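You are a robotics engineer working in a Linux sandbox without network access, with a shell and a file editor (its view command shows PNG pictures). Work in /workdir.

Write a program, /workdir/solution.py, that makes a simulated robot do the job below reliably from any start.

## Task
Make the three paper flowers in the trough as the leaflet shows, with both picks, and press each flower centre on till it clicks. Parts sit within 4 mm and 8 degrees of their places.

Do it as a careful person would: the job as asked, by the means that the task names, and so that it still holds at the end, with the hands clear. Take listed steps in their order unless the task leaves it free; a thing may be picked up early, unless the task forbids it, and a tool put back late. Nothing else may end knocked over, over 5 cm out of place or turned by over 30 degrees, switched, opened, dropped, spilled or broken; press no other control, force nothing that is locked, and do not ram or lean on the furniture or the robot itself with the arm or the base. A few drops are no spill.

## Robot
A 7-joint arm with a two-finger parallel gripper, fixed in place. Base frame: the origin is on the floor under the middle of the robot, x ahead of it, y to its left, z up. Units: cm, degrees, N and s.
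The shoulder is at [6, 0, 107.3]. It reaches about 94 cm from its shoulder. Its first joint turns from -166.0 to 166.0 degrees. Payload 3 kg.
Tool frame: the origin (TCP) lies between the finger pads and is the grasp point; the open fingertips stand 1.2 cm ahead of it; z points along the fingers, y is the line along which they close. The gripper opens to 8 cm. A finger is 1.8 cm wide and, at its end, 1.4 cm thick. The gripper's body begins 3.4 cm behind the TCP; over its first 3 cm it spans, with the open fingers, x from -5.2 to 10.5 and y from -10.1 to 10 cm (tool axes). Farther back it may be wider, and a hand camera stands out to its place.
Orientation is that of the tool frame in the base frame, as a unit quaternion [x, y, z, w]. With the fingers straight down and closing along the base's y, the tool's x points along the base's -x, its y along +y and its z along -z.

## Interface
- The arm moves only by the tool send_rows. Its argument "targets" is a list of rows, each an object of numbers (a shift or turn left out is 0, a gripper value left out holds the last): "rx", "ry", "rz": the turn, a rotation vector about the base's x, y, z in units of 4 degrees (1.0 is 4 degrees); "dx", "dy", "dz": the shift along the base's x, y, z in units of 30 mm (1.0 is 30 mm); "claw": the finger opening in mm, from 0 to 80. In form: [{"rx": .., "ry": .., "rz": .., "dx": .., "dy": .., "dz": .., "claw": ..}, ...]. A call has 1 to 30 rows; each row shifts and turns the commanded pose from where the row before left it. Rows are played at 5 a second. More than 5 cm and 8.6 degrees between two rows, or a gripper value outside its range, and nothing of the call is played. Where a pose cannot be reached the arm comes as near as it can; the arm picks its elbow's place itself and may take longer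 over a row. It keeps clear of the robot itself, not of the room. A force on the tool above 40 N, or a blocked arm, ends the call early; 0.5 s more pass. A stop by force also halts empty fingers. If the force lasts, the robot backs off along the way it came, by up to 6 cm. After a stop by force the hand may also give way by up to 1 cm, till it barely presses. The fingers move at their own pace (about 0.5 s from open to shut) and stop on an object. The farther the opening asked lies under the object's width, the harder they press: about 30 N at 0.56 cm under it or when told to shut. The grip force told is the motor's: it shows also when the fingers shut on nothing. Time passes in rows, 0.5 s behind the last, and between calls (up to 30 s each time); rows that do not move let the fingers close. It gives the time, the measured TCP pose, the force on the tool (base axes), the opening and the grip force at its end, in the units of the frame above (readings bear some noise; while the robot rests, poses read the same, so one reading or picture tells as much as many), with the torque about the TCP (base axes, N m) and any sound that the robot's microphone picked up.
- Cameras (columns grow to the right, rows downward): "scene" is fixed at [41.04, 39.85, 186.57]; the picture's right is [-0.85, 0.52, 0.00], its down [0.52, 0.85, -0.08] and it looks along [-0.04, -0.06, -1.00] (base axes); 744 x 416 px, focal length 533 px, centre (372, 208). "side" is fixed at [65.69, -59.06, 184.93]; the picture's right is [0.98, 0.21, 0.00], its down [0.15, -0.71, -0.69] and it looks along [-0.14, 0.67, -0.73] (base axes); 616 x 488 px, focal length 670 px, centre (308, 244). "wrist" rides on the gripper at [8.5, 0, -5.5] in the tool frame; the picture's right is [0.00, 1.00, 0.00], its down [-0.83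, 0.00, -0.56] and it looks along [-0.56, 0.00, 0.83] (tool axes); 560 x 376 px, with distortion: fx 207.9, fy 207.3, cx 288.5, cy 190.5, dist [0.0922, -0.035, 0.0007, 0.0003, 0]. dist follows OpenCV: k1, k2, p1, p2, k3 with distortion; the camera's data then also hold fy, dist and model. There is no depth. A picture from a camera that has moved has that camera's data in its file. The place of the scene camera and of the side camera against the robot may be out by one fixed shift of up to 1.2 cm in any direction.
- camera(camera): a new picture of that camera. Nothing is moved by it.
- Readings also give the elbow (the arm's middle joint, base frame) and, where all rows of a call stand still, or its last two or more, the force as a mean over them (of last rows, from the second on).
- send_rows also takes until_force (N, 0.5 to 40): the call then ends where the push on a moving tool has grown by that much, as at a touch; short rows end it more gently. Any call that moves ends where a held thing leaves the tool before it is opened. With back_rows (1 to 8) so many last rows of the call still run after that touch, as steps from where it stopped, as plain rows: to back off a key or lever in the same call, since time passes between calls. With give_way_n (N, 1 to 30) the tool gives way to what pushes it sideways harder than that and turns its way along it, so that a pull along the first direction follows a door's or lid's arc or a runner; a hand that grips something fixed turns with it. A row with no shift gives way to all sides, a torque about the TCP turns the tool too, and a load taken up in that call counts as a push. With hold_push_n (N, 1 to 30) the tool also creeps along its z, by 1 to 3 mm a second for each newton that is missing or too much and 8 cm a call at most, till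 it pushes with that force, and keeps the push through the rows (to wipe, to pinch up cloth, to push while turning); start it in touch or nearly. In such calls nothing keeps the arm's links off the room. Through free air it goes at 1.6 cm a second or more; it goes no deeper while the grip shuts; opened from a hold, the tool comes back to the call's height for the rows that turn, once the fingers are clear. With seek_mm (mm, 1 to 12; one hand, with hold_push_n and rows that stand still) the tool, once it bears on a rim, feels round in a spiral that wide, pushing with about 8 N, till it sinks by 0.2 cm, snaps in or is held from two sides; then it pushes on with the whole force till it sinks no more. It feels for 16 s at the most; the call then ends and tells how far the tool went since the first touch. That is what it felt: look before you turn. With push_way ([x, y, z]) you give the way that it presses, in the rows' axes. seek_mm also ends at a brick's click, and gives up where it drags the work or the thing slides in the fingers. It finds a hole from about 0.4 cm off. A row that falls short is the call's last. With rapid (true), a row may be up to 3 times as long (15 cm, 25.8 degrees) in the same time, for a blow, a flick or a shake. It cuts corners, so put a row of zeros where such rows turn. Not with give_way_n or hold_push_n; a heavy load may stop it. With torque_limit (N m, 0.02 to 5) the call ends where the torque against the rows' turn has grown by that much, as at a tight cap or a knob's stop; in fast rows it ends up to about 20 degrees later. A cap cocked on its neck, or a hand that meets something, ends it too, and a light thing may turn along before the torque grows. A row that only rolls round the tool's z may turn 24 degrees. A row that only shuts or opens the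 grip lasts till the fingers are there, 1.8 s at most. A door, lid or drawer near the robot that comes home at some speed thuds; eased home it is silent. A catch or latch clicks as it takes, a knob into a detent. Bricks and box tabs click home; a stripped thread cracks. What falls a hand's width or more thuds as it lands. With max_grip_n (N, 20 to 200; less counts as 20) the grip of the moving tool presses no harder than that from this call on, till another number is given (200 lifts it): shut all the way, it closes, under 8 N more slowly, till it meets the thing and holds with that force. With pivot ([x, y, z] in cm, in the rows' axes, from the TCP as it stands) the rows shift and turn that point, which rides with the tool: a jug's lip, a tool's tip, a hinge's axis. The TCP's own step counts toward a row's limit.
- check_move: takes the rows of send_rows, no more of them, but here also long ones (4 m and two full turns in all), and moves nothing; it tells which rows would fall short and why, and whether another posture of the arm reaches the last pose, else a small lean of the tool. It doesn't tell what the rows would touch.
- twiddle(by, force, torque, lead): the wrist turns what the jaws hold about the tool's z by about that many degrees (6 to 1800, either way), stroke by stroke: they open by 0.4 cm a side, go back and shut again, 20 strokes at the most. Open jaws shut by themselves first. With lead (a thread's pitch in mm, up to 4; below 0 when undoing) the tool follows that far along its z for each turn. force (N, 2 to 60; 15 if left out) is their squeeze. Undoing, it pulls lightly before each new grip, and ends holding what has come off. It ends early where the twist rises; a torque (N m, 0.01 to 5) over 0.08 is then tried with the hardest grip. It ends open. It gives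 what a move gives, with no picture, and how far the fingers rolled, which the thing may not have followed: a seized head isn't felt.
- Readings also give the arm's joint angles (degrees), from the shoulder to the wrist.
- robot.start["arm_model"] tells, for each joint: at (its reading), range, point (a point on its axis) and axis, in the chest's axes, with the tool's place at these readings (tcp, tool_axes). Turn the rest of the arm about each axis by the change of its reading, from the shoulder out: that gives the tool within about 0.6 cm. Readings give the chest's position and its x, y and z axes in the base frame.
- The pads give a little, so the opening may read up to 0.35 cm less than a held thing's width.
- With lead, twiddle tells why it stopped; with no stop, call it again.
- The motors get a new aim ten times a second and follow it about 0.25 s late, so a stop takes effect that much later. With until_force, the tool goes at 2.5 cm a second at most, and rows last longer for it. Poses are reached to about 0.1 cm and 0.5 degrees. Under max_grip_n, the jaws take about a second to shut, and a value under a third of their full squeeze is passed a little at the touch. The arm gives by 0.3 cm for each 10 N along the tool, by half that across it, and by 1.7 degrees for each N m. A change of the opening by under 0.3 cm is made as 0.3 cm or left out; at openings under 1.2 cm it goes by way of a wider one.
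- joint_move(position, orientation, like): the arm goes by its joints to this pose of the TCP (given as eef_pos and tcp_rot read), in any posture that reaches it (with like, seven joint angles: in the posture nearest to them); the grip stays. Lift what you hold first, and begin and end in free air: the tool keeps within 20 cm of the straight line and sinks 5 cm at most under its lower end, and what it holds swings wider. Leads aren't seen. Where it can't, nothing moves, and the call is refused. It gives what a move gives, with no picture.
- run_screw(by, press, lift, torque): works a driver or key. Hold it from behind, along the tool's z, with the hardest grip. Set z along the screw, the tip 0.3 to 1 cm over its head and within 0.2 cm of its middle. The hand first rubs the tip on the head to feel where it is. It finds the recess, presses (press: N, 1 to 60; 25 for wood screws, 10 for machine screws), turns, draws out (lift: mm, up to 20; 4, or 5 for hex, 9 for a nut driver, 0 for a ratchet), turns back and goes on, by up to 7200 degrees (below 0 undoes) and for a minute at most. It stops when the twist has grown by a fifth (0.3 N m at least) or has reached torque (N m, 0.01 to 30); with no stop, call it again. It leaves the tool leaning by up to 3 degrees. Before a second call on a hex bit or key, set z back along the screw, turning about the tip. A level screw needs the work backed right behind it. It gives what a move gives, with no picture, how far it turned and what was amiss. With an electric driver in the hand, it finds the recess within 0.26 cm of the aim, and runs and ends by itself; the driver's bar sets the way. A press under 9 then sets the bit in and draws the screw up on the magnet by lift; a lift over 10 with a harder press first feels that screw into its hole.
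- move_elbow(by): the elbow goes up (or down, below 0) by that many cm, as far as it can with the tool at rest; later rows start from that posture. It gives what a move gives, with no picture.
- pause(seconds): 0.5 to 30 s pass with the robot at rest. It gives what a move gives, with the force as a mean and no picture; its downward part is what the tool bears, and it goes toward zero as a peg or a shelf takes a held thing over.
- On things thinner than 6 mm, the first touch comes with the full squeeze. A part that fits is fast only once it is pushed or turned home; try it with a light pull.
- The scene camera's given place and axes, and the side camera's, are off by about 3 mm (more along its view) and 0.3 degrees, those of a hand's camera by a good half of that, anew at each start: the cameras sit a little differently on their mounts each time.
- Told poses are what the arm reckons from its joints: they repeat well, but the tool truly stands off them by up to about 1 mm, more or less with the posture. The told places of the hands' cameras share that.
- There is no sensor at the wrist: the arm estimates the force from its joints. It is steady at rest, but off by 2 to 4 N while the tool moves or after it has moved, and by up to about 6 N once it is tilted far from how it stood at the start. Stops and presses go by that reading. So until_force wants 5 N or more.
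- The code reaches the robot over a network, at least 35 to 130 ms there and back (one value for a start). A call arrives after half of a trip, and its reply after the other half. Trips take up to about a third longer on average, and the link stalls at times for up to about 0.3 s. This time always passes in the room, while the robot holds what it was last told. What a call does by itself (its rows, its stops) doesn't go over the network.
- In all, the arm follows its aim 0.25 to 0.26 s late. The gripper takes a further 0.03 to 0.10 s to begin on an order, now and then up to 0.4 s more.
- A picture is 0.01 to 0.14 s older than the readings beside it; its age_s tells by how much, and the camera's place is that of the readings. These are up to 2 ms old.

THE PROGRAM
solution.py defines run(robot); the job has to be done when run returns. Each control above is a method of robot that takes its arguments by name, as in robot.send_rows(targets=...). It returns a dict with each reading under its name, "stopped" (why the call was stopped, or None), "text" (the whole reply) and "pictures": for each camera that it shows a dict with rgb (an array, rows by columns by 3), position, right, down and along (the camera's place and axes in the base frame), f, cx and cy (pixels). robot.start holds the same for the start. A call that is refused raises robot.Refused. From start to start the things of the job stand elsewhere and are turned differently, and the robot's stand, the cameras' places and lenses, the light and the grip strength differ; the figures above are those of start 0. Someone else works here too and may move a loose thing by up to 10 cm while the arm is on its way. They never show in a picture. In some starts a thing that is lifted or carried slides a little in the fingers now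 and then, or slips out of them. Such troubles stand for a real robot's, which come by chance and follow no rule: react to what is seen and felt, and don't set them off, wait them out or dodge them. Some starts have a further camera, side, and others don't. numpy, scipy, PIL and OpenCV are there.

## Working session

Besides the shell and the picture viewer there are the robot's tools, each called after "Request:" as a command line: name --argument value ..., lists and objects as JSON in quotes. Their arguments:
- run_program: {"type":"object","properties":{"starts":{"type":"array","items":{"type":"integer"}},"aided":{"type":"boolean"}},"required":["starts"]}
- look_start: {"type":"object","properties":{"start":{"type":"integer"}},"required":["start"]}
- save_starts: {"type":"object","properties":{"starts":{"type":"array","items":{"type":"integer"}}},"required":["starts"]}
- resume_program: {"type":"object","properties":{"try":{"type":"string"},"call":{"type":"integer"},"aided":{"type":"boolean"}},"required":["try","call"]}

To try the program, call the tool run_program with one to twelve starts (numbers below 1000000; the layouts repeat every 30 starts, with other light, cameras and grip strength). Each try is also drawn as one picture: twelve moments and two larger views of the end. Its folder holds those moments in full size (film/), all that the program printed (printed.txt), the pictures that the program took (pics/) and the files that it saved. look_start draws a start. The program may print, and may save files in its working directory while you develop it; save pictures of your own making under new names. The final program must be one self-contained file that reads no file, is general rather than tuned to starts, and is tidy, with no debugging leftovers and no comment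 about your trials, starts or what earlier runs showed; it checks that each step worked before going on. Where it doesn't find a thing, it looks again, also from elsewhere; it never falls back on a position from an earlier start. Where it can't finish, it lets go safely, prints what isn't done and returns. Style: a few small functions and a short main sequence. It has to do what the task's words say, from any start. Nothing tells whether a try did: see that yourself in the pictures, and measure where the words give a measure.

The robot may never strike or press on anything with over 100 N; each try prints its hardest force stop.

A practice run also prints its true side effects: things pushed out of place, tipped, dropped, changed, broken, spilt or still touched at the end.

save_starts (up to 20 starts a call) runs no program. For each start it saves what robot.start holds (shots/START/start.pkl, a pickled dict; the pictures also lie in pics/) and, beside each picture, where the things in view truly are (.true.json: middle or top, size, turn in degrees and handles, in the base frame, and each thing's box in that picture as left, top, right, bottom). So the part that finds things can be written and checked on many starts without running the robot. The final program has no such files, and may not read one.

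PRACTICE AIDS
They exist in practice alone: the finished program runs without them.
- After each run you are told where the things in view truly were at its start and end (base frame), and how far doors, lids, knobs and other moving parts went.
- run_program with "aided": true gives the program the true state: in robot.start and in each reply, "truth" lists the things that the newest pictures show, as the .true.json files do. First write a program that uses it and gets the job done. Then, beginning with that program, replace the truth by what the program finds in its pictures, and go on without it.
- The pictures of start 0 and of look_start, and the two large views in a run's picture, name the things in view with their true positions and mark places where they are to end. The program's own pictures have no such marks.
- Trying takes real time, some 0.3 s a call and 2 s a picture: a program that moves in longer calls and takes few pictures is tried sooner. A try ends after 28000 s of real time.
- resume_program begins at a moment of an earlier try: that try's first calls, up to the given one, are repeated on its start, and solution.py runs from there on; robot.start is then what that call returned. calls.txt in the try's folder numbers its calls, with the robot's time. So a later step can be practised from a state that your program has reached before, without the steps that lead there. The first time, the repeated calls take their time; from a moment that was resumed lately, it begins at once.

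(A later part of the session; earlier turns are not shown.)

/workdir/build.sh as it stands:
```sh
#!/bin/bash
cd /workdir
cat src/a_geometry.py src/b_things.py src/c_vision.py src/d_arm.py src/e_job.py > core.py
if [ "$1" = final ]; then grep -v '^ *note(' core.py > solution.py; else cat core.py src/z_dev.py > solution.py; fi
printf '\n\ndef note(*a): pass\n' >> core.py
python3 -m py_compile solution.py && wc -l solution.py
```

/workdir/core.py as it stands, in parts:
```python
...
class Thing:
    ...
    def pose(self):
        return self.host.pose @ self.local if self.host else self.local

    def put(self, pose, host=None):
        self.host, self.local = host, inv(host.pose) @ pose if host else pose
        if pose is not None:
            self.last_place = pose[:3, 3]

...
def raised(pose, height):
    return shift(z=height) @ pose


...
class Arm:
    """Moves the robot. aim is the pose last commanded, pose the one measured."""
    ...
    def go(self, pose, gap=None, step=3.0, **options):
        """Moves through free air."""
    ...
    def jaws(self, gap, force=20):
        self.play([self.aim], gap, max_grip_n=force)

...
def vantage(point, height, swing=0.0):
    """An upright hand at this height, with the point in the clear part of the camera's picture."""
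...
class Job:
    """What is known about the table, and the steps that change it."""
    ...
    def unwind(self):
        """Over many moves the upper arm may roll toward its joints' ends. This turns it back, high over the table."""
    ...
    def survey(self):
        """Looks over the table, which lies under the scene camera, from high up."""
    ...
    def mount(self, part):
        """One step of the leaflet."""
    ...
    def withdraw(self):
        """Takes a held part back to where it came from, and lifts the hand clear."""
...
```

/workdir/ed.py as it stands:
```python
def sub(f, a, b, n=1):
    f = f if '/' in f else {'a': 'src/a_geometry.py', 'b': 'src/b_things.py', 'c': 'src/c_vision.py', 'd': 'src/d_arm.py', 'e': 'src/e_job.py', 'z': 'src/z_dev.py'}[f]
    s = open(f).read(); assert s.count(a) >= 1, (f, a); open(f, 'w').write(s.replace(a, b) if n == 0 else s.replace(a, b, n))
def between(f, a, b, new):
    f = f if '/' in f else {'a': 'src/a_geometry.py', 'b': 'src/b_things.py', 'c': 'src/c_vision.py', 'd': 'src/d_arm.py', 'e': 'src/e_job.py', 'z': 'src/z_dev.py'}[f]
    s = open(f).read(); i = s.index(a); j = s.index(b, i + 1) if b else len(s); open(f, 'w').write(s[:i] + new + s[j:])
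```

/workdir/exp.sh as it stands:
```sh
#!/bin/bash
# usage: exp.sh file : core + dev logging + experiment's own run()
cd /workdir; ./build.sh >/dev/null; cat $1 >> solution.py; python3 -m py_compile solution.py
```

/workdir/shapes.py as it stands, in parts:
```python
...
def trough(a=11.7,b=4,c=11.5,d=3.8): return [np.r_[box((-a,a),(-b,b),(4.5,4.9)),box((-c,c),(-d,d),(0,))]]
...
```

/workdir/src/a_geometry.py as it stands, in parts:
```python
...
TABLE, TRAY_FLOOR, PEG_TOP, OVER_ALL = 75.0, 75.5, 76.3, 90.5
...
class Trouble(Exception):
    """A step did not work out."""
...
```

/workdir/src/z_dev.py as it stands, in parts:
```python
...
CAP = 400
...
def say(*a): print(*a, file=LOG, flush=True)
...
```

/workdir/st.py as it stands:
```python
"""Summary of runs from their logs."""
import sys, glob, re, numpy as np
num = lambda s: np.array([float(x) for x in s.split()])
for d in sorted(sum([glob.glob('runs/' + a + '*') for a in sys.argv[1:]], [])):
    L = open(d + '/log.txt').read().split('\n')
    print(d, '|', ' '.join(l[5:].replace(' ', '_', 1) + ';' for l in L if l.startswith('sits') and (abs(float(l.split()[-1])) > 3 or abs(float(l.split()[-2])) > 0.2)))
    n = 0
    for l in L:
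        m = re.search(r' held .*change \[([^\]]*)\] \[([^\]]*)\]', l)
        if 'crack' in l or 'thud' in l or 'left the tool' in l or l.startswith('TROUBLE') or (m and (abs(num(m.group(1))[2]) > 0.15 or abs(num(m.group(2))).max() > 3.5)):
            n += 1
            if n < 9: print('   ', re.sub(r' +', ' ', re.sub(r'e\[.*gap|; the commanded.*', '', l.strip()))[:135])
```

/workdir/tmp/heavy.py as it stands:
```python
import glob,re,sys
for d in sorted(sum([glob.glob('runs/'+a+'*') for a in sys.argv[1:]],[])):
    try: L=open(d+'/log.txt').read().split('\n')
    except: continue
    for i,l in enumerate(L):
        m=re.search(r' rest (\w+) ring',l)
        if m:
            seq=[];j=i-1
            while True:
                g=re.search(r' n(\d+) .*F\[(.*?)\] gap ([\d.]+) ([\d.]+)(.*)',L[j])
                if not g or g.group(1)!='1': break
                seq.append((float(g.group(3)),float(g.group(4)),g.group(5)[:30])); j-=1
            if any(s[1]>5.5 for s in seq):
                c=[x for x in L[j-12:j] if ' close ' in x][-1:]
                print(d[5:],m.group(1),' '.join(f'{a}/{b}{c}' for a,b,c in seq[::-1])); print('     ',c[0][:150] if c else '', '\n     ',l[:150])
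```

Request:
run_program --starts '[156,157,158,159,160,161,162,163,164,165,166,167]'

```text
start 156: the program ran to its end; ended at 933 s after 799 calls; force stops 0; side effects: none; picture: runs/056_start156/film.png
truly, at the start (base frame, cm): flower trough middle [45.9, 35.0, 77.4], turned -126.0 degrees; short stem middle [73.6, 26.2, 79.9], turned -45.0 degrees; leaf pair middle [26.5, 47.8, 76.7], turned -58.0 degrees; large petal ring middle [33.8, 65.9, 76.9], turned -48.0 degrees; small petal ring middle [32.8, 53.5, 76.8], turned -48.0 degrees; long stem middle [78.2, 21.6, 81.4], turned -45.0 degrees; leaf pair middle [20.8, 54.2, 76.7], turned -43.0 degrees; large petal ring middle [28.1, 72.2, 76.9], turned -48.0 degrees; small petal ring middle [27.1, 59.9, 76.8], turned -48.0 degrees; medium stem middle [69.0, 30.8, 80.6], turned -45.0 degrees; leaf pair middle [15.1, 60.5, 76.7], turned -28.0 degrees; large petal ring middle [39.6, 59.5, 76.9], turned -48.0 degrees; small petal ring middle [21.5, 66.1, 76.8], turned -48.0 degrees; heart pick middle [69.7, 17.4, 78.3], turned -45.0 degrees; butterfly pick middle [64.4, 22.7, 78.3], turned -45.0 degrees; flower centre middle [81.4, 14.9, 76.3], turned -170.0 degrees
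truly, at the end (base frame, cm): flower trough middle [45.9, 35.0, 77.4], turned -126.0 degrees; short stem middle [50.8, 40.7, 81.5], turned -26.0 degrees; leaf pair middle [50.8, 40.7, 81.5], turned -106.0 degrees; large petal ring middle [50.8, 40.7, 83.9], turned -127.0 degrees; small petal ring middle [50.8, 40.7, 84.7], turned -65.0 degrees; long stem middle [46.3, 34.7, 83.0], turned -22.0 degrees; leaf pair middle [46.3, 34.7, 81.5], turned -105.0 degrees; large petal ring middle [46.4, 34.7, 86.9], turned -90.0 degrees; small petal ring middle [46.4, 34.7, 87.7], turned -80.0 degrees; medium stem middle [41.9, 28.6, 82.2], turned -36.0 degrees; leaf pair middle [41.9, 28.7, 81.5], turned -105.0 degrees; large petal ring middle [41.9, 28.6, 85.4], turned -126.0 degrees; small petal ring middle [42.0, 28.6, 86.2], turned -54.0 degrees; heart pick middle [46.4, 39.2, 79.9], turned 54.0 degrees; butterfly pick middle [42.0, 33.2, 79.9], turned 54.0 degrees; flower centre middle [50.8, 40.7, 85.9], turned -128.0 degrees
calls 799 pics 183 cpu 75 done 17

start 157: the program ran to its end; ended at 961 s after 807 calls; force stops 0; side effects: none; picture: runs/056_start157/film.png
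truly, at the start (base frame, cm): flower trough middle [45.5, 47.0, 77.4], turned -130.0 degrees; short stem middle [68.5, 31.0, 79.9], turned -34.0 degrees; leaf pair middle [21.3, 56.8, 76.7], turned -55.0 degrees; large petal ring middle [27.6, 75.1, 76.9], turned -45.0 degrees; small petal ring middle [27.3, 62.8, 76.8], turned -45.0 degrees; long stem middle [73.9, 27.3, 81.4], turned -34.0 degrees; leaf pair middle [15.3, 62.8, 76.7], turned -40.0 degrees; large petal ring middle [21.6, 81.1, 76.9], turned -45.0 degrees; small petal ring middle [21.3, 68.8, 76.8], turned -45.0 degrees; medium stem middle [63.1, 34.6, 80.6], turned -34.0 degrees; leaf pair middle [9.3, 68.8, 76.7], turned -25.0 degrees; large petal ring middle [33.7, 69.1, 76.9], turned -45.0 degrees; small petal ring middle [15.3, 74.7, 76.8], turned -45.0 degrees; heart pick middle [66.4, 21.5, 78.3], turned -34.0 degrees; butterfly pick middle [60.1, 25.7, 78.3], turned -34.0 degrees; flower centre middle [71.4, 15.3, 76.3], turned -67.0 degrees
truly, at the end (base frame, cm): flower trough middle [45.5, 47.0, 77.4], turned -130.0 degrees; short stem middle [50.9, 52.3, 81.5], turned -12.0 degrees; leaf pair middle [50.8, 52.3, 81.5], turned -110.0 degrees; large petal ring middle [50.8, 52.3, 83.9], turned -130.0 degrees; small petal ring middle [50.8, 52.3, 84.7], turned -72.0 degrees; long stem middle [46.0, 46.6, 83.0], turned 6.0 degrees; leaf pair middle [46.0, 46.6, 81.5], turned -107.0 degrees; large petal ring middle [46.0, 46.6, 86.9], turned -22.0 degrees; small petal ring middle [46.0, 46.6, 87.7], turned -85.0 degrees; medium stem middle [41.1, 40.9, 82.2], turned 6.0 degrees; leaf pair middle [41.1, 40.9, 81.5], turned -109.0 degrees; large petal ring middle [41.1, 40.8, 85.4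], turned -130.0 degrees; small petal ring middle [41.2, 40.8, 86.2], turned -58.0 degrees; heart pick middle [46.4, 51.1, 79.9], turned 49.0 degrees; butterfly pick middle [41.6, 45.4, 79.9], turned 49.0 degrees; flower centre middle [50.9, 52.3, 85.9], turned -90.0 degrees
Trying again: the red pick did not go in
Trying again: the yellow ring did not go on
calls 807 pics 192 cpu 74 done 17

start 158: the program ran to its end; ended at 980 s after 779 calls; force stops 0; side effects: none; picture: runs/056_start158/film.png
truly, at the start (base frame, cm): flower trough middle [46.5, 32.7, 77.4], turned -154.0 degrees; short stem middle [69.2, 23.0, 79.9], turned -44.0 degrees; leaf pair middle [23.4, 43.3, 76.7], turned -61.0 degrees; large petal ring middle [31.5, 61.0, 76.9], turned -51.0 degrees; small petal ring middle [30.0, 48.7, 76.8], turned -51.0 degrees; long stem middle [73.9, 18.5, 81.4], turned -44.0 degrees; leaf pair middle [18.0, 49.8, 76.7], turned -46.0 degrees; large petal ring middle [26.1, 67.5, 76.9], turned -51.0 degrees; small petal ring middle [24.6, 55.2, 76.8], turned -51.0 degrees; medium stem middle [64.6, 27.6, 80.6], turned -44.0 degrees; leaf pair middle [12.6, 56.4, 76.7], turned -31.0 degrees; large petal ring middle [37.0, 54.3, 76.9], turned -51.0 degrees; small petal ring middle [19.2, 61.8, 76.8], turned -51.0 degrees; heart pick middle [65.5, 14.1, 78.3], turned -44.0 degrees; butterfly pick middle [60.1, 19.3, 78.3], turned -44.0 degrees; flower centre middle [75.6, 22.7, 76.3], turned -177.0 degrees
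truly, at the end (base frame, cm): flower trough middle [46.5, 32.7, 77.4], turned -154.0 degrees; short stem middle [53.6, 35.4, 81.5], turned -40.0 degrees; leaf pair middle [53.6, 35.4, 81.5], turned -133.0 degrees; large petal ring middle [53.6, 35.4, 83.9], turned -94.0 degrees; small petal ring middle [53.6, 35.5, 84.7], turned -94.0 degrees; long stem middle [46.8, 32.2, 83.0], turned -19.0 degrees; leaf pair middle [46.8, 32.2, 81.5], turned -134.0 degrees; large petal ring middle [46.8, 32.2, 86.9], turned -81.0 degrees; small petal ring middle [46.8, 32.2, 87.7], turned -108.0 degrees; medium stem middle [40.0, 29.0, 82.2], turned -18.0 degrees; leaf pair middle [40.1, 29.0, 81.5], turned -132.0 degrees; large petal ring middle [40.0, 28.9, 85.4], turned -154.0 degrees; small petal ring middle [40.1, 28.9, 86.2], turned -81.0 degrees; heart pick middle [49.0, 36.1, 79.9], turned 24.0 degrees; butterfly pick middle [42.3, 32.9, 79.9], turned 26.0 degrees; flower centre middle [53.6, 35.4, 85.9], turned -148.0 degrees
calls 779 pics 184 cpu 76 done 17

start 159: the program ran to its end; ended at 1048 s after 796 calls; force stops 0; side effects: none; picture: runs/056_start159/film.png
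truly, at the start (base frame, cm): flower trough middle [56.1, 28.0, 77.4], turned 70.0 degrees; short stem middle [82.1, 20.1, 79.9], turned -49.0 degrees; leaf pair middle [28.3, 45.1, 76.7], turned -63.0 degrees; large petal ring middle [37.3, 62.4, 76.9], turned -53.0 degrees; small petal ring middle [35.1, 50.2, 76.8], turned -53.0 degrees; long stem middle [86.3, 15.3, 81.4], turned -49.0 degrees; leaf pair middle [23.2, 51.9, 76.7], turned -48.0 degrees; large petal ring middle [32.2, 69.2, 76.9], turned -53.0 degrees; small petal ring middle [30.1, 57.0, 76.8], turned -53.0 degrees; medium stem middle [77.8, 25.0, 80.6], turned -49.0 degrees; leaf pair middle [18.2, 58.8, 76.7], turned -33.0 degrees; large petal ring middle [42.4, 55.5, 76.9], turned -53.0 degrees; small petal ring middle [25.0, 63.8, 76.8], turned -53.0 degrees; heart pick middle [77.6, 11.6, 78.3], turned -49.0 degrees; butterfly pick middle [72.7, 17.2, 78.3], turned -49.0 degrees; flower centre middle [82.6, 10.1, 76.3], turned -92.0 degrees
truly, at the end (base frame, cm): flower trough middle [56.1, 28.0, 77.4], turned 70.0 degrees; short stem middle [53.0, 21.2, 81.5], turned -4.0 degrees; leaf pair middle [53.0, 21.2, 81.5], turned -89.0 degrees; large petal ring middle [53.0, 21.2, 83.9], turned -109.0 degrees; small petal ring middle [53.0, 21.2, 84.7], turned -109.0 degrees; long stem middle [55.6, 28.2, 83.0], turned -22.0 degrees; leaf pair middle [55.6, 28.3, 81.5], turned -88.0 degrees; large petal ring middle [55.6, 28.3, 86.9], turned -144.0 degrees; small petal ring middle [55.6, 28.3, 87.7], turned -108.0 degrees; medium stem middle [58.1, 35.3, 82.2], turned -5.0 degrees; leaf pair middle [58.1, 35.3, 81.5], turned -88.0 degrees; large petal ring middle [58.1, 35.2, 85.4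], turned -73.0 degrees; small petal ring middle [58.2, 35.3, 86.2], turned -73.0 degrees; heart pick middle [56.7, 23.8, 79.9], turned -110.0 degrees; butterfly pick middle [59.3, 30.9, 79.9], turned -110.0 degrees; flower centre middle [53.0, 21.2, 85.9], turned -23.0 degrees
calls 796 pics 190 cpu 76 done 17

start 160: the program ran to its end; ended at 1103 s after 891 calls; force stops 0; side effects: none; picture: runs/056_start160/film.png
truly, at the start (base frame, cm): flower trough middle [56.4, 33.7, 77.4], turned 180.0 degrees; short stem middle [83.3, 24.7, 79.9], turned -38.0 degrees; leaf pair middle [35.8, 48.3, 76.7], turned -47.0 degrees; large petal ring middle [39.5, 67.4, 76.9], turned -37.0 degrees; small petal ring middle [40.9, 55.1, 76.8], turned -37.0 degrees; long stem middle [88.5, 20.8, 81.4], turned -38.0 degrees; leaf pair middle [29.0, 53.4, 76.7], turned -32.0 degrees; large petal ring middle [32.7, 72.5, 76.9], turned -37.0 degrees; small petal ring middle [34.1, 60.2, 76.8], turned -37.0 degrees; medium stem middle [78.2, 28.7, 80.6], turned -38.0 degrees; leaf pair middle [22.2, 58.5, 76.7], turned -17.0 degrees; large petal ring middle [46.4, 62.2, 76.9], turned -37.0 degrees; small petal ring middle [27.4, 65.2, 76.8], turned -37.0 degrees; heart pick middle [80.6, 15.5, 78.3], turned -38.0 degrees; butterfly pick middle [74.7, 20.1, 78.3], turned -38.0 degrees; flower centre middle [75.6, 14.6, 76.3], turned -79.0 degrees
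truly, at the end (base frame, cm): flower trough middle [56.4, 33.7, 77.4], turned 180.0 degrees; short stem middle [63.9, 33.0, 81.5], turned -33.0 degrees; leaf pair middle [63.9, 33.0, 81.5], turned -160.0 degrees; large petal ring middle [63.9, 33.0, 83.9], turned -120.0 degrees; small petal ring middle [63.9, 33.1, 84.7], turned -119.0 degrees; long stem middle [56.4, 33.1, 83.0], turned 3.0 degrees; leaf pair middle [56.4, 33.1, 81.5], turned -161.0 degrees; large petal ring middle [56.4, 33.1, 86.9], turned -107.0 degrees; small petal ring middle [56.4, 33.1, 87.7], turned -44.0 degrees; medium stem middle [48.9, 33.1, 82.2], turned -45.0 degrees; leaf pair middle [48.9, 33.1, 81.5], turned -162.0 degrees; large petal ring middle [48.8, 33.1, 85.4], turned -179.0 degrees; small petal ring middle [48.9, 33.0, 86.2], turned -107.0 degrees; heart pick middle [60.1, 35.7, 79.9], turned 0.0 degrees; butterfly pick middle [52.6, 35.7, 79.9], turned 0.0 degrees; flower centre middle [63.9, 33.0, 85.9], turned -93.0 degrees
Trying again: the cream centre is not in the hand
calls 891 pics 196 cpu 79 done 17

start 161: the program ran to its end; ended at 910 s after 733 calls; force stops 0; side effects: none; picture: runs/056_start161/film.png
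truly, at the start (base frame, cm): flower trough middle [62.1, -2.7, 77.4], turned 137.0 degrees; short stem middle [70.6, -33.5, 79.9], turned -90.0 degrees; leaf pair middle [53.6, 17.1, 76.7], turned -101.0 degrees; large petal ring middle [71.3, 25.2, 76.9], turned -91.0 degrees; small petal ring middle [62.1, 16.9, 76.8], turned -91.0 degrees; long stem middle [70.6, -40.0, 81.4], turned -90.0 degrees; leaf pair middle [53.8, 25.6, 76.7], turned -86.0 degrees; large petal ring middle [71.4, 33.7, 76.9], turned -91.0 degrees; small petal ring middle [62.3, 25.4, 76.8], turned -91.0 degrees; medium stem middle [70.6, -27.0, 80.6], turned -90.0 degrees; leaf pair middle [54.0, 34.1, 76.7], turned -71.0 degrees; large petal ring middle [71.1, 16.7, 76.9], turned -91.0 degrees; small petal ring middle [62.5, 33.8, 76.8], turned -91.0 degrees; heart pick middle [61.6, -37.0, 78.3], turned -90.0 degrees; butterfly pick middle [61.6, -29.5, 78.3], turned -90.0 degrees; flower centre middle [59.2, -41.6, 76.3], turned 111.0 degrees
truly, at the end (base frame, cm): flower trough middle [62.1, -2.7, 77.4], turned 137.0 degrees; short stem middle [67.2, -8.2, 81.5], turned -102.0 degrees; leaf pair middle [67.2, -8.2, 81.5], turned -23.0 degrees; large petal ring middle [67.2, -8.2, 83.9], turned -162.0 degrees; small petal ring middle [67.2, -8.2, 84.7], turned -165.0 degrees; long stem middle [61.7, -3.1, 83.0], turned -73.0 degrees; leaf pair middle [61.7, -3.1, 81.5], turned 157.0 degrees; large petal ring middle [61.6, -3.1, 86.9], turned -114.0 degrees; small petal ring middle [61.6, -3.1, 87.7], turned -88.0 degrees; medium stem middle [56.1, 1.9, 82.2], turned -89.0 degrees; leaf pair middle [56.1, 2.0, 81.5], turned 156.0 degrees; large petal ring middle [56.1, 2.0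, 85.4], turned 137.0 degrees; small petal ring middle [56.1, 1.9, 86.2], turned -151.0 degrees; heart pick middle [66.2, -3.7, 79.9], turned -43.0 degrees; butterfly pick middle [60.7, 1.4, 79.9], turned -43.0 degrees; flower centre middle [67.2, -8.2, 85.9], turned 112.0 degrees
calls 733 pics 178 cpu 73 done 17

start 162: the program ran to its end; ended at 883 s after 710 calls; force stops 0; side effects: none; picture: runs/056_start162/film.png
truly, at the start (base frame, cm): flower trough middle [43.8, 37.1, 77.4], turned 129.0 degrees; short stem middle [72.9, 25.1, 79.9], turned -46.0 degrees; leaf pair middle [24.3, 52.0, 76.7], turned -57.0 degrees; large petal ring middle [31.4, 70.1, 76.9], turned -47.0 degrees; small petal ring middle [30.6, 57.7, 76.8], turned -47.0 degrees; long stem middle [77.4, 20.5, 81.4], turned -46.0 degrees; leaf pair middle [18.5, 58.2, 76.7], turned -42.0 degrees; large petal ring middle [25.7, 76.3, 76.9], turned -47.0 degrees; small petal ring middle [24.8, 64.0, 76.8], turned -47.0 degrees; medium stem middle [68.3, 29.8, 80.6], turned -46.0 degrees; leaf pair middle [12.8, 64.5, 76.7], turned -27.0 degrees; large petal ring middle [37.2, 63.8, 76.9], turned -47.0 degrees; small petal ring middle [19.1, 70.2, 76.8], turned -47.0 degrees; heart pick middle [68.9, 16.3, 78.3], turned -46.0 degrees; butterfly pick middle [63.6, 21.7, 78.3], turned -46.0 degrees; flower centre middle [72.4, 11.7, 76.3], turned -135.0 degrees
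truly, at the end (base frame, cm): flower trough middle [43.8, 37.1, 77.4], turned 129.0 degrees; short stem middle [48.0, 30.8, 81.5], turned 9.0 degrees; leaf pair middle [48.0, 30.8, 81.5], turned -32.0 degrees; large petal ring middle [48.0, 30.8, 83.9], turned -50.0 degrees; small petal ring middle [48.0, 30.9, 84.7], turned -50.0 degrees; long stem middle [43.3, 36.7, 83.0], turned -22.0 degrees; leaf pair middle [38.6, 42.5, 81.5], turned -31.0 degrees; large petal ring middle [43.4, 36.7, 86.9], turned -85.0 degrees; small petal ring middle [43.4, 36.7, 87.7], turned -94.0 degrees; medium stem middle [38.6, 42.5, 82.2], turned -6.0 degrees; leaf pair middle [43.3, 36.7, 81.5], turned -31.0 degrees; large petal ring middle [38.7, 42.5, 85.4], turned -16.0 degrees; small petal ring middle [38.6, 42.5, 86.2], turned -86.0 degrees; heart pick middle [47.7, 35.4, 79.9], turned -51.0 degrees; butterfly pick middle [43.0, 41.2, 79.9], turned -51.0 degrees; flower centre middle [48.0, 30.8, 85.9], turned -168.0 degrees
calls 710 pics 182 cpu 76 done 17

start 163: the program ran to its end; ended at 1001 s after 767 calls; force stops 0; side effects: none; picture: runs/056_start163/film.png
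truly, at the start (base frame, cm): flower trough middle [48.9, 39.6, 77.4], turned 8.0 degrees; short stem middle [77.9, 24.0, 79.9], turned -50.0 degrees; leaf pair middle [31.0, 46.6, 76.7], turned -50.0 degrees; large petal ring middle [35.7, 65.5, 76.9], turned -40.0 degrees; small petal ring middle [36.5, 53.2, 76.8], turned -40.0 degrees; long stem middle [82.1, 19.0, 81.4], turned -50.0 degrees; leaf pair middle [24.5, 52.1, 76.7], turned -35.0 degrees; large petal ring middle [29.2, 70.9, 76.9], turned -40.0 degrees; small petal ring middle [29.9, 58.6, 76.8], turned -40.0 degrees; medium stem middle [73.8, 29.0, 80.6], turned -50.0 degrees; leaf pair middle [18.0, 57.5, 76.7], turned -20.0 degrees; large petal ring middle [42.3, 60.0, 76.9], turned -40.0 degrees; small petal ring middle [23.5, 64.0, 76.8], turned -40.0 degrees; heart pick middle [73.2, 15.5, 78.3], turned -50.0 degrees; butterfly pick middle [68.4, 21.3, 78.3], turned -50.0 degrees; flower centre middle [72.0, 0.8, 76.3], turned 175.0 degrees
truly, at the end (base frame, cm): flower trough middle [48.9, 39.6, 77.4], turned 8.0 degrees; short stem middle [41.5, 39.1, 81.5], turned 37.0 degrees; leaf pair middle [41.5, 39.1, 81.5], turned -151.0 degrees; large petal ring middle [41.5, 39.1, 83.9], turned 8.0 degrees; small petal ring middle [41.4, 39.1, 84.7], turned -173.0 degrees; long stem middle [48.8, 40.2, 83.0], turned 8.0 degrees; leaf pair middle [48.8, 40.2, 81.5], turned -151.0 degrees; large petal ring middle [48.8, 40.2, 86.9], turned -98.0 degrees; small petal ring middle [48.8, 40.2, 87.7], turned -36.0 degrees; medium stem middle [56.3, 41.3, 82.2], turned -49.0 degrees; leaf pair middle [56.3, 41.3, 81.5], turned -152.0 degrees; large petal ring middle [56.3, 41.2, 85.4], turned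 -136.0 degrees; small petal ring middle [56.4, 41.3, 86.2], turned -64.0 degrees; heart pick middle [45.5, 37.1, 79.9], turned 8.0 degrees; butterfly pick middle [53.0, 38.2, 79.9], turned 8.0 degrees; flower centre middle [41.5, 39.1, 85.9], turned -133.0 degrees
calls 767 pics 186 cpu 81 done 17

start 164: the program ran to its end; ended at 1193 s after 1241 calls; force stops 0; side effects: none; picture: runs/056_start164/film.png
truly, at the start (base frame, cm): flower trough middle [51.9, 45.1, 77.4], turned 144.0 degrees; short stem middle [77.6, 30.5, 79.9], turned -39.0 degrees; leaf pair middle [27.7, 53.0, 76.7], turned -63.0 degrees; large petal ring middle [36.4, 70.4, 76.9], turned -53.0 degrees; small petal ring middle [34.4, 58.2, 76.8], turned -53.0 degrees; long stem middle [82.7, 26.5, 81.4], turned -39.0 degrees; leaf pair middle [22.5, 59.8, 76.7], turned -48.0 degrees; large petal ring middle [31.3, 77.2, 76.9], turned -53.0 degrees; small petal ring middle [29.3, 64.9, 76.8], turned -53.0 degrees; medium stem middle [72.6, 34.6, 80.6], turned -39.0 degrees; leaf pair middle [17.4, 66.6, 76.7], turned -33.0 degrees; large petal ring middle [41.6, 63.6, 76.9], turned -53.0 degrees; small petal ring middle [24.2, 71.7, 76.8], turned -53.0 degrees; heart pick middle [74.7, 21.3, 78.3], turned -39.0 degrees; butterfly pick middle [68.9, 26.0, 78.3], turned -39.0 degrees; flower centre middle [79.3, 14.8, 76.3], turned 143.0 degrees
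truly, at the end (base frame, cm): flower trough middle [51.9, 45.1, 77.4], turned 144.0 degrees; short stem middle [57.6, 40.2, 81.5], turned 22.0 degrees; leaf pair middle [57.6, 40.2, 81.5], turned -16.0 degrees; large petal ring middle [57.6, 40.2, 83.9], turned -37.0 degrees; small petal ring middle [57.6, 40.2, 84.7], turned -36.0 degrees; long stem middle [51.6, 44.6, 83.0], turned 24.0 degrees; leaf pair middle [51.6, 44.7, 81.5], turned -17.0 degrees; large petal ring middle [51.6, 44.6, 86.9], turned -72.0 degrees; small petal ring middle [51.6, 44.7, 87.7], turned -80.0 degrees; medium stem middle [45.5, 49.1, 82.2], turned -8.0 degrees; leaf pair middle [45.5, 49.0, 81.5], turned 164.0 degrees; large petal ring middle [45.6, 49.1, 85.4], turned 1.0 degrees; small petal ring middle [45.6, 49.1, 86.2], turned -71.0 degrees; heart pick middle [56.1, 44.5, 79.9], turned -36.0 degrees; butterfly pick middle [50.1, 48.9, 79.9], turned -37.0 degrees; flower centre middle [57.6, 40.2, 85.9], turned -163.0 degrees
Trying again: the yellow ring was not felt
calls 1241 pics 186 cpu 99 done 17

start 165: the program ran to its end; ended at 916 s after 694 calls; force stops 0; side effects: none; picture: runs/056_start165/film.png
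truly, at the start (base frame, cm): flower trough middle [53.4, 32.9, 77.4], turned 163.0 degrees; short stem middle [80.7, 19.1, 79.9], turned -45.0 degrees; leaf pair middle [34.7, 42.9, 76.7], turned -55.0 degrees; large petal ring middle [40.9, 61.3, 76.9], turned -45.0 degrees; small petal ring middle [40.6, 49.0, 76.8], turned -45.0 degrees; long stem middle [85.3, 14.5, 81.4], turned -45.0 degrees; leaf pair middle [28.6, 48.9, 76.7], turned -40.0 degrees; large petal ring middle [34.8, 67.3, 76.9], turned -45.0 degrees; small petal ring middle [34.6, 54.9, 76.8], turned -45.0 degrees; medium stem middle [76.1, 23.7, 80.6], turned -45.0 degrees; leaf pair middle [22.6, 54.8, 76.7], turned -25.0 degrees; large petal ring middle [47.0, 55.3, 76.9], turned -45.0 degrees; small petal ring middle [28.6, 60.8, 76.8], turned -45.0 degrees; heart pick middle [76.8, 10.3, 78.3], turned -45.0 degrees; butterfly pick middle [71.5, 15.6, 78.3], turned -45.0 degrees; flower centre middle [67.5, 0.1, 76.3], turned 3.0 degrees
truly, at the end (base frame, cm): flower trough middle [53.4, 32.9, 77.4], turned 163.0 degrees; short stem middle [60.4, 30.2, 81.5], turned -91.0 degrees; leaf pair middle [60.4, 30.2, 81.5], turned 5.0 degrees; large petal ring middle [60.4, 30.2, 83.9], turned -136.0 degrees; small petal ring middle [60.4, 30.2, 84.7], turned 163.0 degrees; long stem middle [53.2, 32.3, 83.0], turned -1.0 degrees; leaf pair middle [53.3, 32.3, 81.5], turned -177.0 degrees; large petal ring middle [53.2, 32.3, 86.9], turned -123.0 degrees; small petal ring middle [53.2, 32.3, 87.7], turned -60.0 degrees; medium stem middle [46.1, 34.5, 82.2], turned -2.0 degrees; leaf pair middle [46.1, 34.4, 81.5], turned -177.0 degrees; large petal ring middle [46.2, 34.4, 85.4],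 turned -54.0 degrees; small petal ring middle [46.2, 34.4, 86.2], turned -53.0 degrees; heart pick middle [57.6, 33.7, 79.9], turned -17.0 degrees; butterfly pick middle [50.4, 35.9, 79.9], turned -17.0 degrees; flower centre middle [60.4, 30.2, 85.9], turned -12.0 degrees
calls 694 pics 178 cpu 69 done 17

start 166: the program ran to its end; ended at 939 s after 753 calls; force stops 0; side effects: none; picture: runs/056_start166/film.png
truly, at the start (base frame, cm): flower trough middle [38.4, 32.1, 77.4], turned -50.0 degrees; short stem middle [69.7, 21.6, 79.9], turned -42.0 degrees; leaf pair middle [20.4, 47.3, 76.7], turned -58.0 degrees; large petal ring middle [27.7, 65.3, 76.9], turned -48.0 degrees; small petal ring middle [26.7, 53.0, 76.8], turned -48.0 degrees; long stem middle [74.6, 17.2, 81.4], turned -42.0 degrees; leaf pair middle [14.7, 53.6, 76.7], turned -43.0 degrees; large petal ring middle [22.0, 71.6, 76.9], turned -48.0 degrees; small petal ring middle [21.0, 59.3, 76.8], turned -48.0 degrees; medium stem middle [64.9, 25.9, 80.6], turned -42.0 degrees; leaf pair middle [9.0, 59.9, 76.7], turned -28.0 degrees; large petal ring middle [33.5, 59.0, 76.9], turned -48.0 degrees; small petal ring middle [15.4, 65.5, 76.8], turned -48.0 degrees; heart pick middle [66.3, 12.5, 78.3], turned -42.0 degrees; butterfly pick middle [60.7, 17.6, 78.3], turned -42.0 degrees; flower centre middle [75.3, 20.2, 76.3], turned 112.0 degrees
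truly, at the end (base frame, cm): flower trough middle [38.4, 32.1, 77.4], turned -50.0 degrees; short stem middle [34.0, 38.2, 81.5], turned -6.0 degrees; leaf pair middle [34.0, 38.3, 81.5], turned 150.0 degrees; large petal ring middle [34.0, 38.3, 83.9], turned -50.0 degrees; small petal ring middle [34.0, 38.3, 84.7], turned -50.0 degrees; long stem middle [38.8, 32.5, 83.0], turned -4.0 degrees; leaf pair middle [38.8, 32.5, 81.5], turned -30.0 degrees; large petal ring middle [38.8, 32.6, 86.9], turned -122.0 degrees; small petal ring middle [38.8, 32.6, 87.7], turned -95.0 degrees; medium stem middle [43.6, 26.8, 82.2], turned -35.0 degrees; leaf pair middle [43.7, 26.7, 81.5], turned -30.0 degrees; large petal ring middle [43.7, 26.7, 85.4], turned -50.0 degrees; small petal ring middle [43.6, 26.7, 86.2], turned -121.0 degrees; heart pick middle [34.4, 33.7, 79.9], turned -50.0 degrees; butterfly pick middle [39.2, 28.0, 79.9], turned -50.0 degrees; flower centre middle [34.0, 38.2, 85.9], turned 167.0 degrees
calls 753 pics 183 cpu 73 done 17

start 167: the program ran to its end; ended at 955 s after 833 calls; force stops 0; side effects: none; picture: runs/056_start167/film.png
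truly, at the start (base frame, cm): flower trough middle [49.1, 50.6, 77.4], turned -126.0 degrees; short stem middle [77.0, 32.3, 79.9], turned -42.0 degrees; leaf pair middle [28.9, 53.3, 76.7], turned -58.0 degrees; large petal ring middle [36.1, 71.3, 76.9], turned -48.0 degrees; small petal ring middle [35.2, 59.0, 76.8], turned -48.0 degrees; long stem middle [81.9, 27.9, 81.4], turned -42.0 degrees; leaf pair middle [23.2, 59.5, 76.7], turned -43.0 degrees; large petal ring middle [30.4, 77.6, 76.9], turned -48.0 degrees; small petal ring middle [29.5, 65.3, 76.8], turned -48.0 degrees; medium stem middle [72.1, 36.6, 80.6], turned -42.0 degrees; leaf pair middle [17.5, 65.8, 76.7], turned -28.0 degrees; large petal ring middle [41.9, 65.0, 76.9], turned -48.0 degrees; small petal ring middle [23.8, 71.5, 76.8], turned -48.0 degrees; heart pick middle [73.6, 23.2, 78.3], turned -42.0 degrees; butterfly pick middle [68.0, 28.2, 78.3], turned -42.0 degrees; flower centre middle [61.1, 20.5, 76.3], turned -137.0 degrees
truly, at the end (base frame, cm): flower trough middle [49.1, 50.6, 77.4], turned -126.0 degrees; short stem middle [54.0, 56.3, 81.5], turned -10.0 degrees; leaf pair middle [54.0, 56.3, 81.5], turned -105.0 degrees; large petal ring middle [54.0, 56.3, 83.9], turned -125.0 degrees; small petal ring middle [54.0, 56.3, 84.7], turned -66.0 degrees; long stem middle [49.6, 50.2, 83.0], turned 8.0 degrees; leaf pair middle [49.6, 50.2, 81.5], turned -106.0 degrees; large petal ring middle [49.6, 50.2, 86.9], turned -90.0 degrees; small petal ring middle [49.6, 50.3, 87.7], turned -81.0 degrees; medium stem middle [45.2, 44.1, 82.2], turned -35.0 degrees; leaf pair middle [45.2, 44.1, 81.5], turned -105.0 degrees; large petal ring middle [45.2, 44.0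, 85.4], turned -125.0 degrees; small petal ring middle [45.3, 44.1, 86.2], turned -54.0 degrees; heart pick middle [49.7, 54.8, 79.9], turned 53.0 degrees; butterfly pick middle [45.3, 48.7, 79.9], turned 53.0 degrees; flower centre middle [54.0, 56.3, 85.9], turned -114.0 degrees
calls 833 pics 187 cpu 71 done 17
```

```bash
cd /workdir && cp -r src src_v56 && python3 st.py 056 | cut -c1-220 | tail -16; for d in runs/056*; do echo -n "${d:14} j $(grep -o ' j-\?[0-9]* ' $d/log.txt | tr -d ' j' | sort -n | sed -n '1p;$p' | tr '\n' ' ') $(grep -c UNWOUND $d/log.txt); "; done; echo; L=runs/056_start164/log.txt; n=$(grep -n "not felt" $L | head -1 | cut -d: -f1); sed -n "$((n-52)),$((n+1))p" $L | awk '/close|TROUBLE|PLAN/{print substr($0,1,120); next} {printf "%s/%s ", $(NF-1), $NF}'
```

```text
    p10 held red pick 0.93 [0.08 0.65 5.68] change [0. 0.65 0.12] [-7.36 0.13 1.75]
    p76 held green leaves 1.00 [0. 0.01 1.18] change [0.01 0.01 0.03] [1.01 1.39 6.61]
runs/056_start159 | 
runs/056_start160 | pink_ring -0.21 1.1;
    p10 held red pick 0.97 [0.1 0.81 5.51] change [-0.02 0.49 -0.01] [-5.62 -0.26 0.18]
    p39 held light brown stem 0.98 [0.99 0.02 8.02] change [ 0.02 -0.05 0.16] [ 0.39 0.13 -0.18]
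    #826 t1011 n5 [79.11 22.6 81.05] h46 j-16 0.4 0.2 stopped in row 5: the held thing left the tool
    TROUBLE the cream centre is not in the hand
runs/056_start161 | white_ring -0.23 -0.0;
runs/056_start162 | yellow_ring -0.21 2.1; blue_ring -0.25 -0.4; orange_ring -0.22 2.1;
runs/056_start163 | 
runs/056_start164 | 
    TROUBLE the yellow ring was not felt
runs/056_start165 | 
runs/056_start166 | 
runs/056_start167 | green_leaves -0.09 3.8;
156 j -51 44  0; 157 j -68 -11  0; 158 j -67 -1  1; 159 j -54 2  0; 160 j -122 3  1; 161 j -50 14  0; 162 j -53 70  0; 163 j -43 69  1; 164 j -108 -10  1; 165 j -124 12  1; 166 j -59 147  1; 167 j -103 -15  1; 
 p79 close yellow ring 0.97 [31.28 77.13 76.3 ] yaw 19.5 tilt 0.6 
6.5/0.0 6.5/0.0  p80 close yellow ring 0.98 [31.29 77.17 76.28] yaw 19.4 tilt 0.4 
6.5/0.1 6.5/0.1 6.5/0.1 5.6/0.5 5.6/0.1 6.1/0.0 5.6/0.0 5.6/0.2 6.2/0.0 5.7/0.1 5.7/0.1 6.3/0.1 5.6/0.0 5.6/0.1 6.4/0.0 5.55/0.7 5.55/0.0 6.05/0.1 5.5/0.0 5.5/0.0 6.2/0.0 5.7/0.0 5.7/0.0 6.3/0.0 5.5/0.1 5.5/0.2 6.4/0.1 5.5/0.1 5.5/0.1 6.1/0.0 5.6/0.0 5.6/0.1 6.2/0.1 5.4/0.0 5.4/0.0 6.3/0.1 5.42/0.1 5.42/0.0 6.42/0.2 5.42/0.0 5.42/0.0 6.12/0.1 5.45/0.0 5.45/0.0 6.25/0.0 5.35/0.6 5.35/0.1 6.35/0.1 TROUBLE the yellow ring was not felt
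6.35/0.0 
```

```bash
cd /workdir && for s in 166 165 160; do awk '/UNWOUND/{printf "\n%s\n", $0} / rest /{printf "|%s ", $3} /^    #/{ for(i=1;i<=NF;i++) if ($i ~ /^j-?[0-9]+$/) {j=substr($i,2)+0; if (j-l>12||l-j>12) {printf "%s ", j; l=j}} }' runs/056_start$s/log.txt; echo; echo; done; python3 tmp/heavy.py 056 | tail -8 | cut -c1-200;  L=runs/056_start164/log.txt; n=$(grep -n "not felt" $L | head -1 | cut -d: -f1); sed -n "$((n+1)),$((n+75))p" $L | awk '/close|TROUBLE|PLAN|rest/{print substr($0,1,120); next} {printf "%s/%s ", $(NF-1), $NF}' | head -7
```

```text
-26 -56 -43 |red -29 -56 -42 |teal -59 -36 |dark -50 -32 |light -47 -28 |light -15 |green |green 10 |green -16 8 |pink 26 |yellow 13 27 |blue 41 28 |white 43 |orange 58 45 |purple 58 44 29 43 |yellow 105 83 68 147 
UNWOUND [70.0, -43.9, -19.6, 144.0, -13.7, 78.4, 13.4]
-26 -48 -32 -18 |brown -33 -19 |cream 

-18 -36 -23 |red |teal |dark -10 -32 -18 |light |light -4 |green -38 -16 |green -36 -52 -35 -18 |green -36 -50 -68 -49 -62 -48 -32 |pink -56 -29 |yellow -57 -37 |blue -53 -71 -124 
UNWOUND [49.4, -18.7, -12.9, 126.4, -4.6, 72.0, 3.9]
2 |white -18 -2 |orange |purple -18 |yellow -3 -19 |brown -6 -19 |cream -4 

-26 -43 -30 |red -45 -31 |teal |dark -14 -32 -19 |light -36 -23 |light -10 |green -37 -16 |green -37 -17 |green -33 -59 -42 -27 |pink -41 -24 |yellow -40 -57 -33 |blue -53 -80 -65 -122 
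UNWOUND [58.6, -14.4, -22.6, 121.5, -5.7, 71.9, 4.4]
-20 -1 |white -22 -9 |orange -22 -8 |purple -29 -15 |yellow -28 -9 |brown -27 -14 |cream |cream 

6.35/0.0 7.95/0.0 tilt/0.0 tilt/0.0 tilt/0.0 tilt/0.0 tilt/0.0 #369 PLAN yellow ring 2.55 heading 110 lean 21
6.3/0.0 6.3/0.0  p82 close yellow ring 0.82 [31.25 77.13 76.3 ] yaw 21.7 tilt 1.5 
6.3/0.0 6.3/0.1  p83 close yellow ring 0.85 [31.24 77.27 76.24] yaw 20.2 tilt 1.5 
6.3/0.0 6.3/0.1 6.3/0.0 5.8/0.0 5.8/0.0 6.1/0.0 5.6/0.1 5.6/0.0 6.2/0.1 5.7/0.1 5.7/0.1 6.3/0.1 5.6/0.1 5.6/0.0 6.4/0.0 5.6/0.1 5.6/0.0 6.1/0.0 5.6/0.0 5.6/0.2 6.2/0.1 5.7/0.1 5.7/0.1 6.3/0.0 5.5/0.0 5.5/0.1 6.4/0.1 5.5/0.0 5.5/0.0 6.1/0.1 5.6/0.1 5.6/0.0 6.2/0.0 5.45/0.1 5.45/0.1 6.35/0.0 5.45/0.1 5.45/0.0 6.45/0.1 5.45/0.0 5.45/0.1 6.15/0.0 5.35/1.0 5.35/0.9  p84 rest yellow ring 0.70 [ 0.31 -0.02  1.19] change [-0.14 -0.02 -0.  ] 
5.35/1.0 5.35/1.1 5.35/0.9 5.35/0.2 -1.19/0.52] tilt/0.0 tilt/0.6 5.35/0.7 5.35/0.6 0.01/0.22] tilt/0.1 tilt/0.2 0.1/] 5.35/0.7 0.01/-0.03] tilt/0.1 
```

```bash
cd /workdir && cat > tmp/p57.py <<'E'
from ed import sub
sub('e', "for k in range(15):\n            arm.jaws(gap)", "for k in range(22):\n            arm.jaws(gap)")
sub('d', """        raise Trouble('a pose is out of reach')""", """        self.stuck = True
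        raise Trouble('a pose is out of reach')""")
sub('d', """        self.robot, self.mount_error, self.whites, self.clicked = robot, np.zeros(3), [], False
""", """        self.robot, self.mount_error, self.whites = robot, np.zeros(3), []
        self.clicked = self.stuck = False
""")
sub('e', """        over = vantage(self.trough.pose[:3, 3], 115)
""", """        over, self.arm.stuck = vantage(self.trough.pose[:3, 3], 115), False
""")
sub('e', """        arm.go(raised(arm.aim, max(OVER_ALL + 4 - arm.aim[2, 3], 0)), step=1.5)
""", """        if arm.stuck and abs(arm.reply['joint angles'][2]) > 45:
            self.unwind()
        arm.stuck = False
        arm.go(raised(arm.aim, max(OVER_ALL + 4 - arm.aim[2, 3], 0)), step=1.5)
""")
sub('e', """        over, self.arm.stuck = vantage(self.trough.pose[:3, 3], 115), False
""", """        over = vantage(self.trough.pose[:3, 3], 115)
""")
E
python3 tmp/p57.py; cat > tmp/e_drop3.py <<'E'

def real_run(robot):
    global CAP
    job = Job(robot); arm = job.arm
    rng = np.random.default_rng(int(abs(arm.pose[0,3])*1000 + abs(arm.pose[1,3])*100) + SEED)
    plan = dict(left=None); real_play = Arm.play
    def play(s, poses, gap=None, **o):
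        if job.held is None or plan['left'] is None: return real_play(s, poses, gap, **o)
        way = np.cumsum([norm((b - a)[:3, 3]) for a, b in zip([s.aim] + poses, poses)])
        if plan['left'] >= way[-1]:
            plan['left'] -= way[-1]; return real_play(s, poses, gap, **o)
        k = int(np.searchsorted(way, plan['left'])); plan['left'] = None
        if k and not real_play(s, poses[:k], gap, **o): return False
        say('DROP', job.held.name, s.aim[:3, 3], '#', STATE['calls'], 'p', STATE['pics']); plan['did'] = s.aim[2, 3]
        w = job.held.width
        ok = real_play(s, poses[k:k + 2], w + 0.6, **o); real_play(s, [s.aim], w + 0.6); real_play(s, [s.aim], max(w - 1.2, 0))
        return ok and (real_play(s, poses[k + 2:], None, **o) if poses[k + 2:] else True)
    Arm.play = play
    job.survey(); bad = []; out = []
    for part in job.parts:
        if part.base in bad or STATE['pics'] > 480: continue
        plan.update(left=rng.uniform(4, 21) if rng.random() < CHANCE.get(part.kind) else None, did=None)
        c = STATE['calls']; CAP = STATE['pics'] + 90
        try: job.mount(part); res = 'ok'
        except (Trouble, robot.Refused) as e:
            res = 'FAILED'; say('FAILED', part.name, e); plan['left'] = None
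            if part.kind == 'leaves': part.put(part.base.pose @ part.seat, part.base); job.done.append(part)
            else: bad += [part] + [part.base] * (part.base is not job.trough)
            try: job.withdraw()
            except Trouble: break
        if plan['did'] or res != 'ok': out.append(f"{part.name} {plan['did'] or 0:.0f} {res} {STATE['calls'] - c}")
    job.withdraw(); print('; '.join(out))
real_print = print
def print(*a, **k):
    if not str(a[0]).startswith('Trying'): real_print(*a, **k)
SEED, CHANCE = 3, dict(pick=.6, stem=.2, leaves=.6, ring=.25, centre=.8)
E
./exp.sh tmp/e_drop3.py
```

```text
(no output)
```

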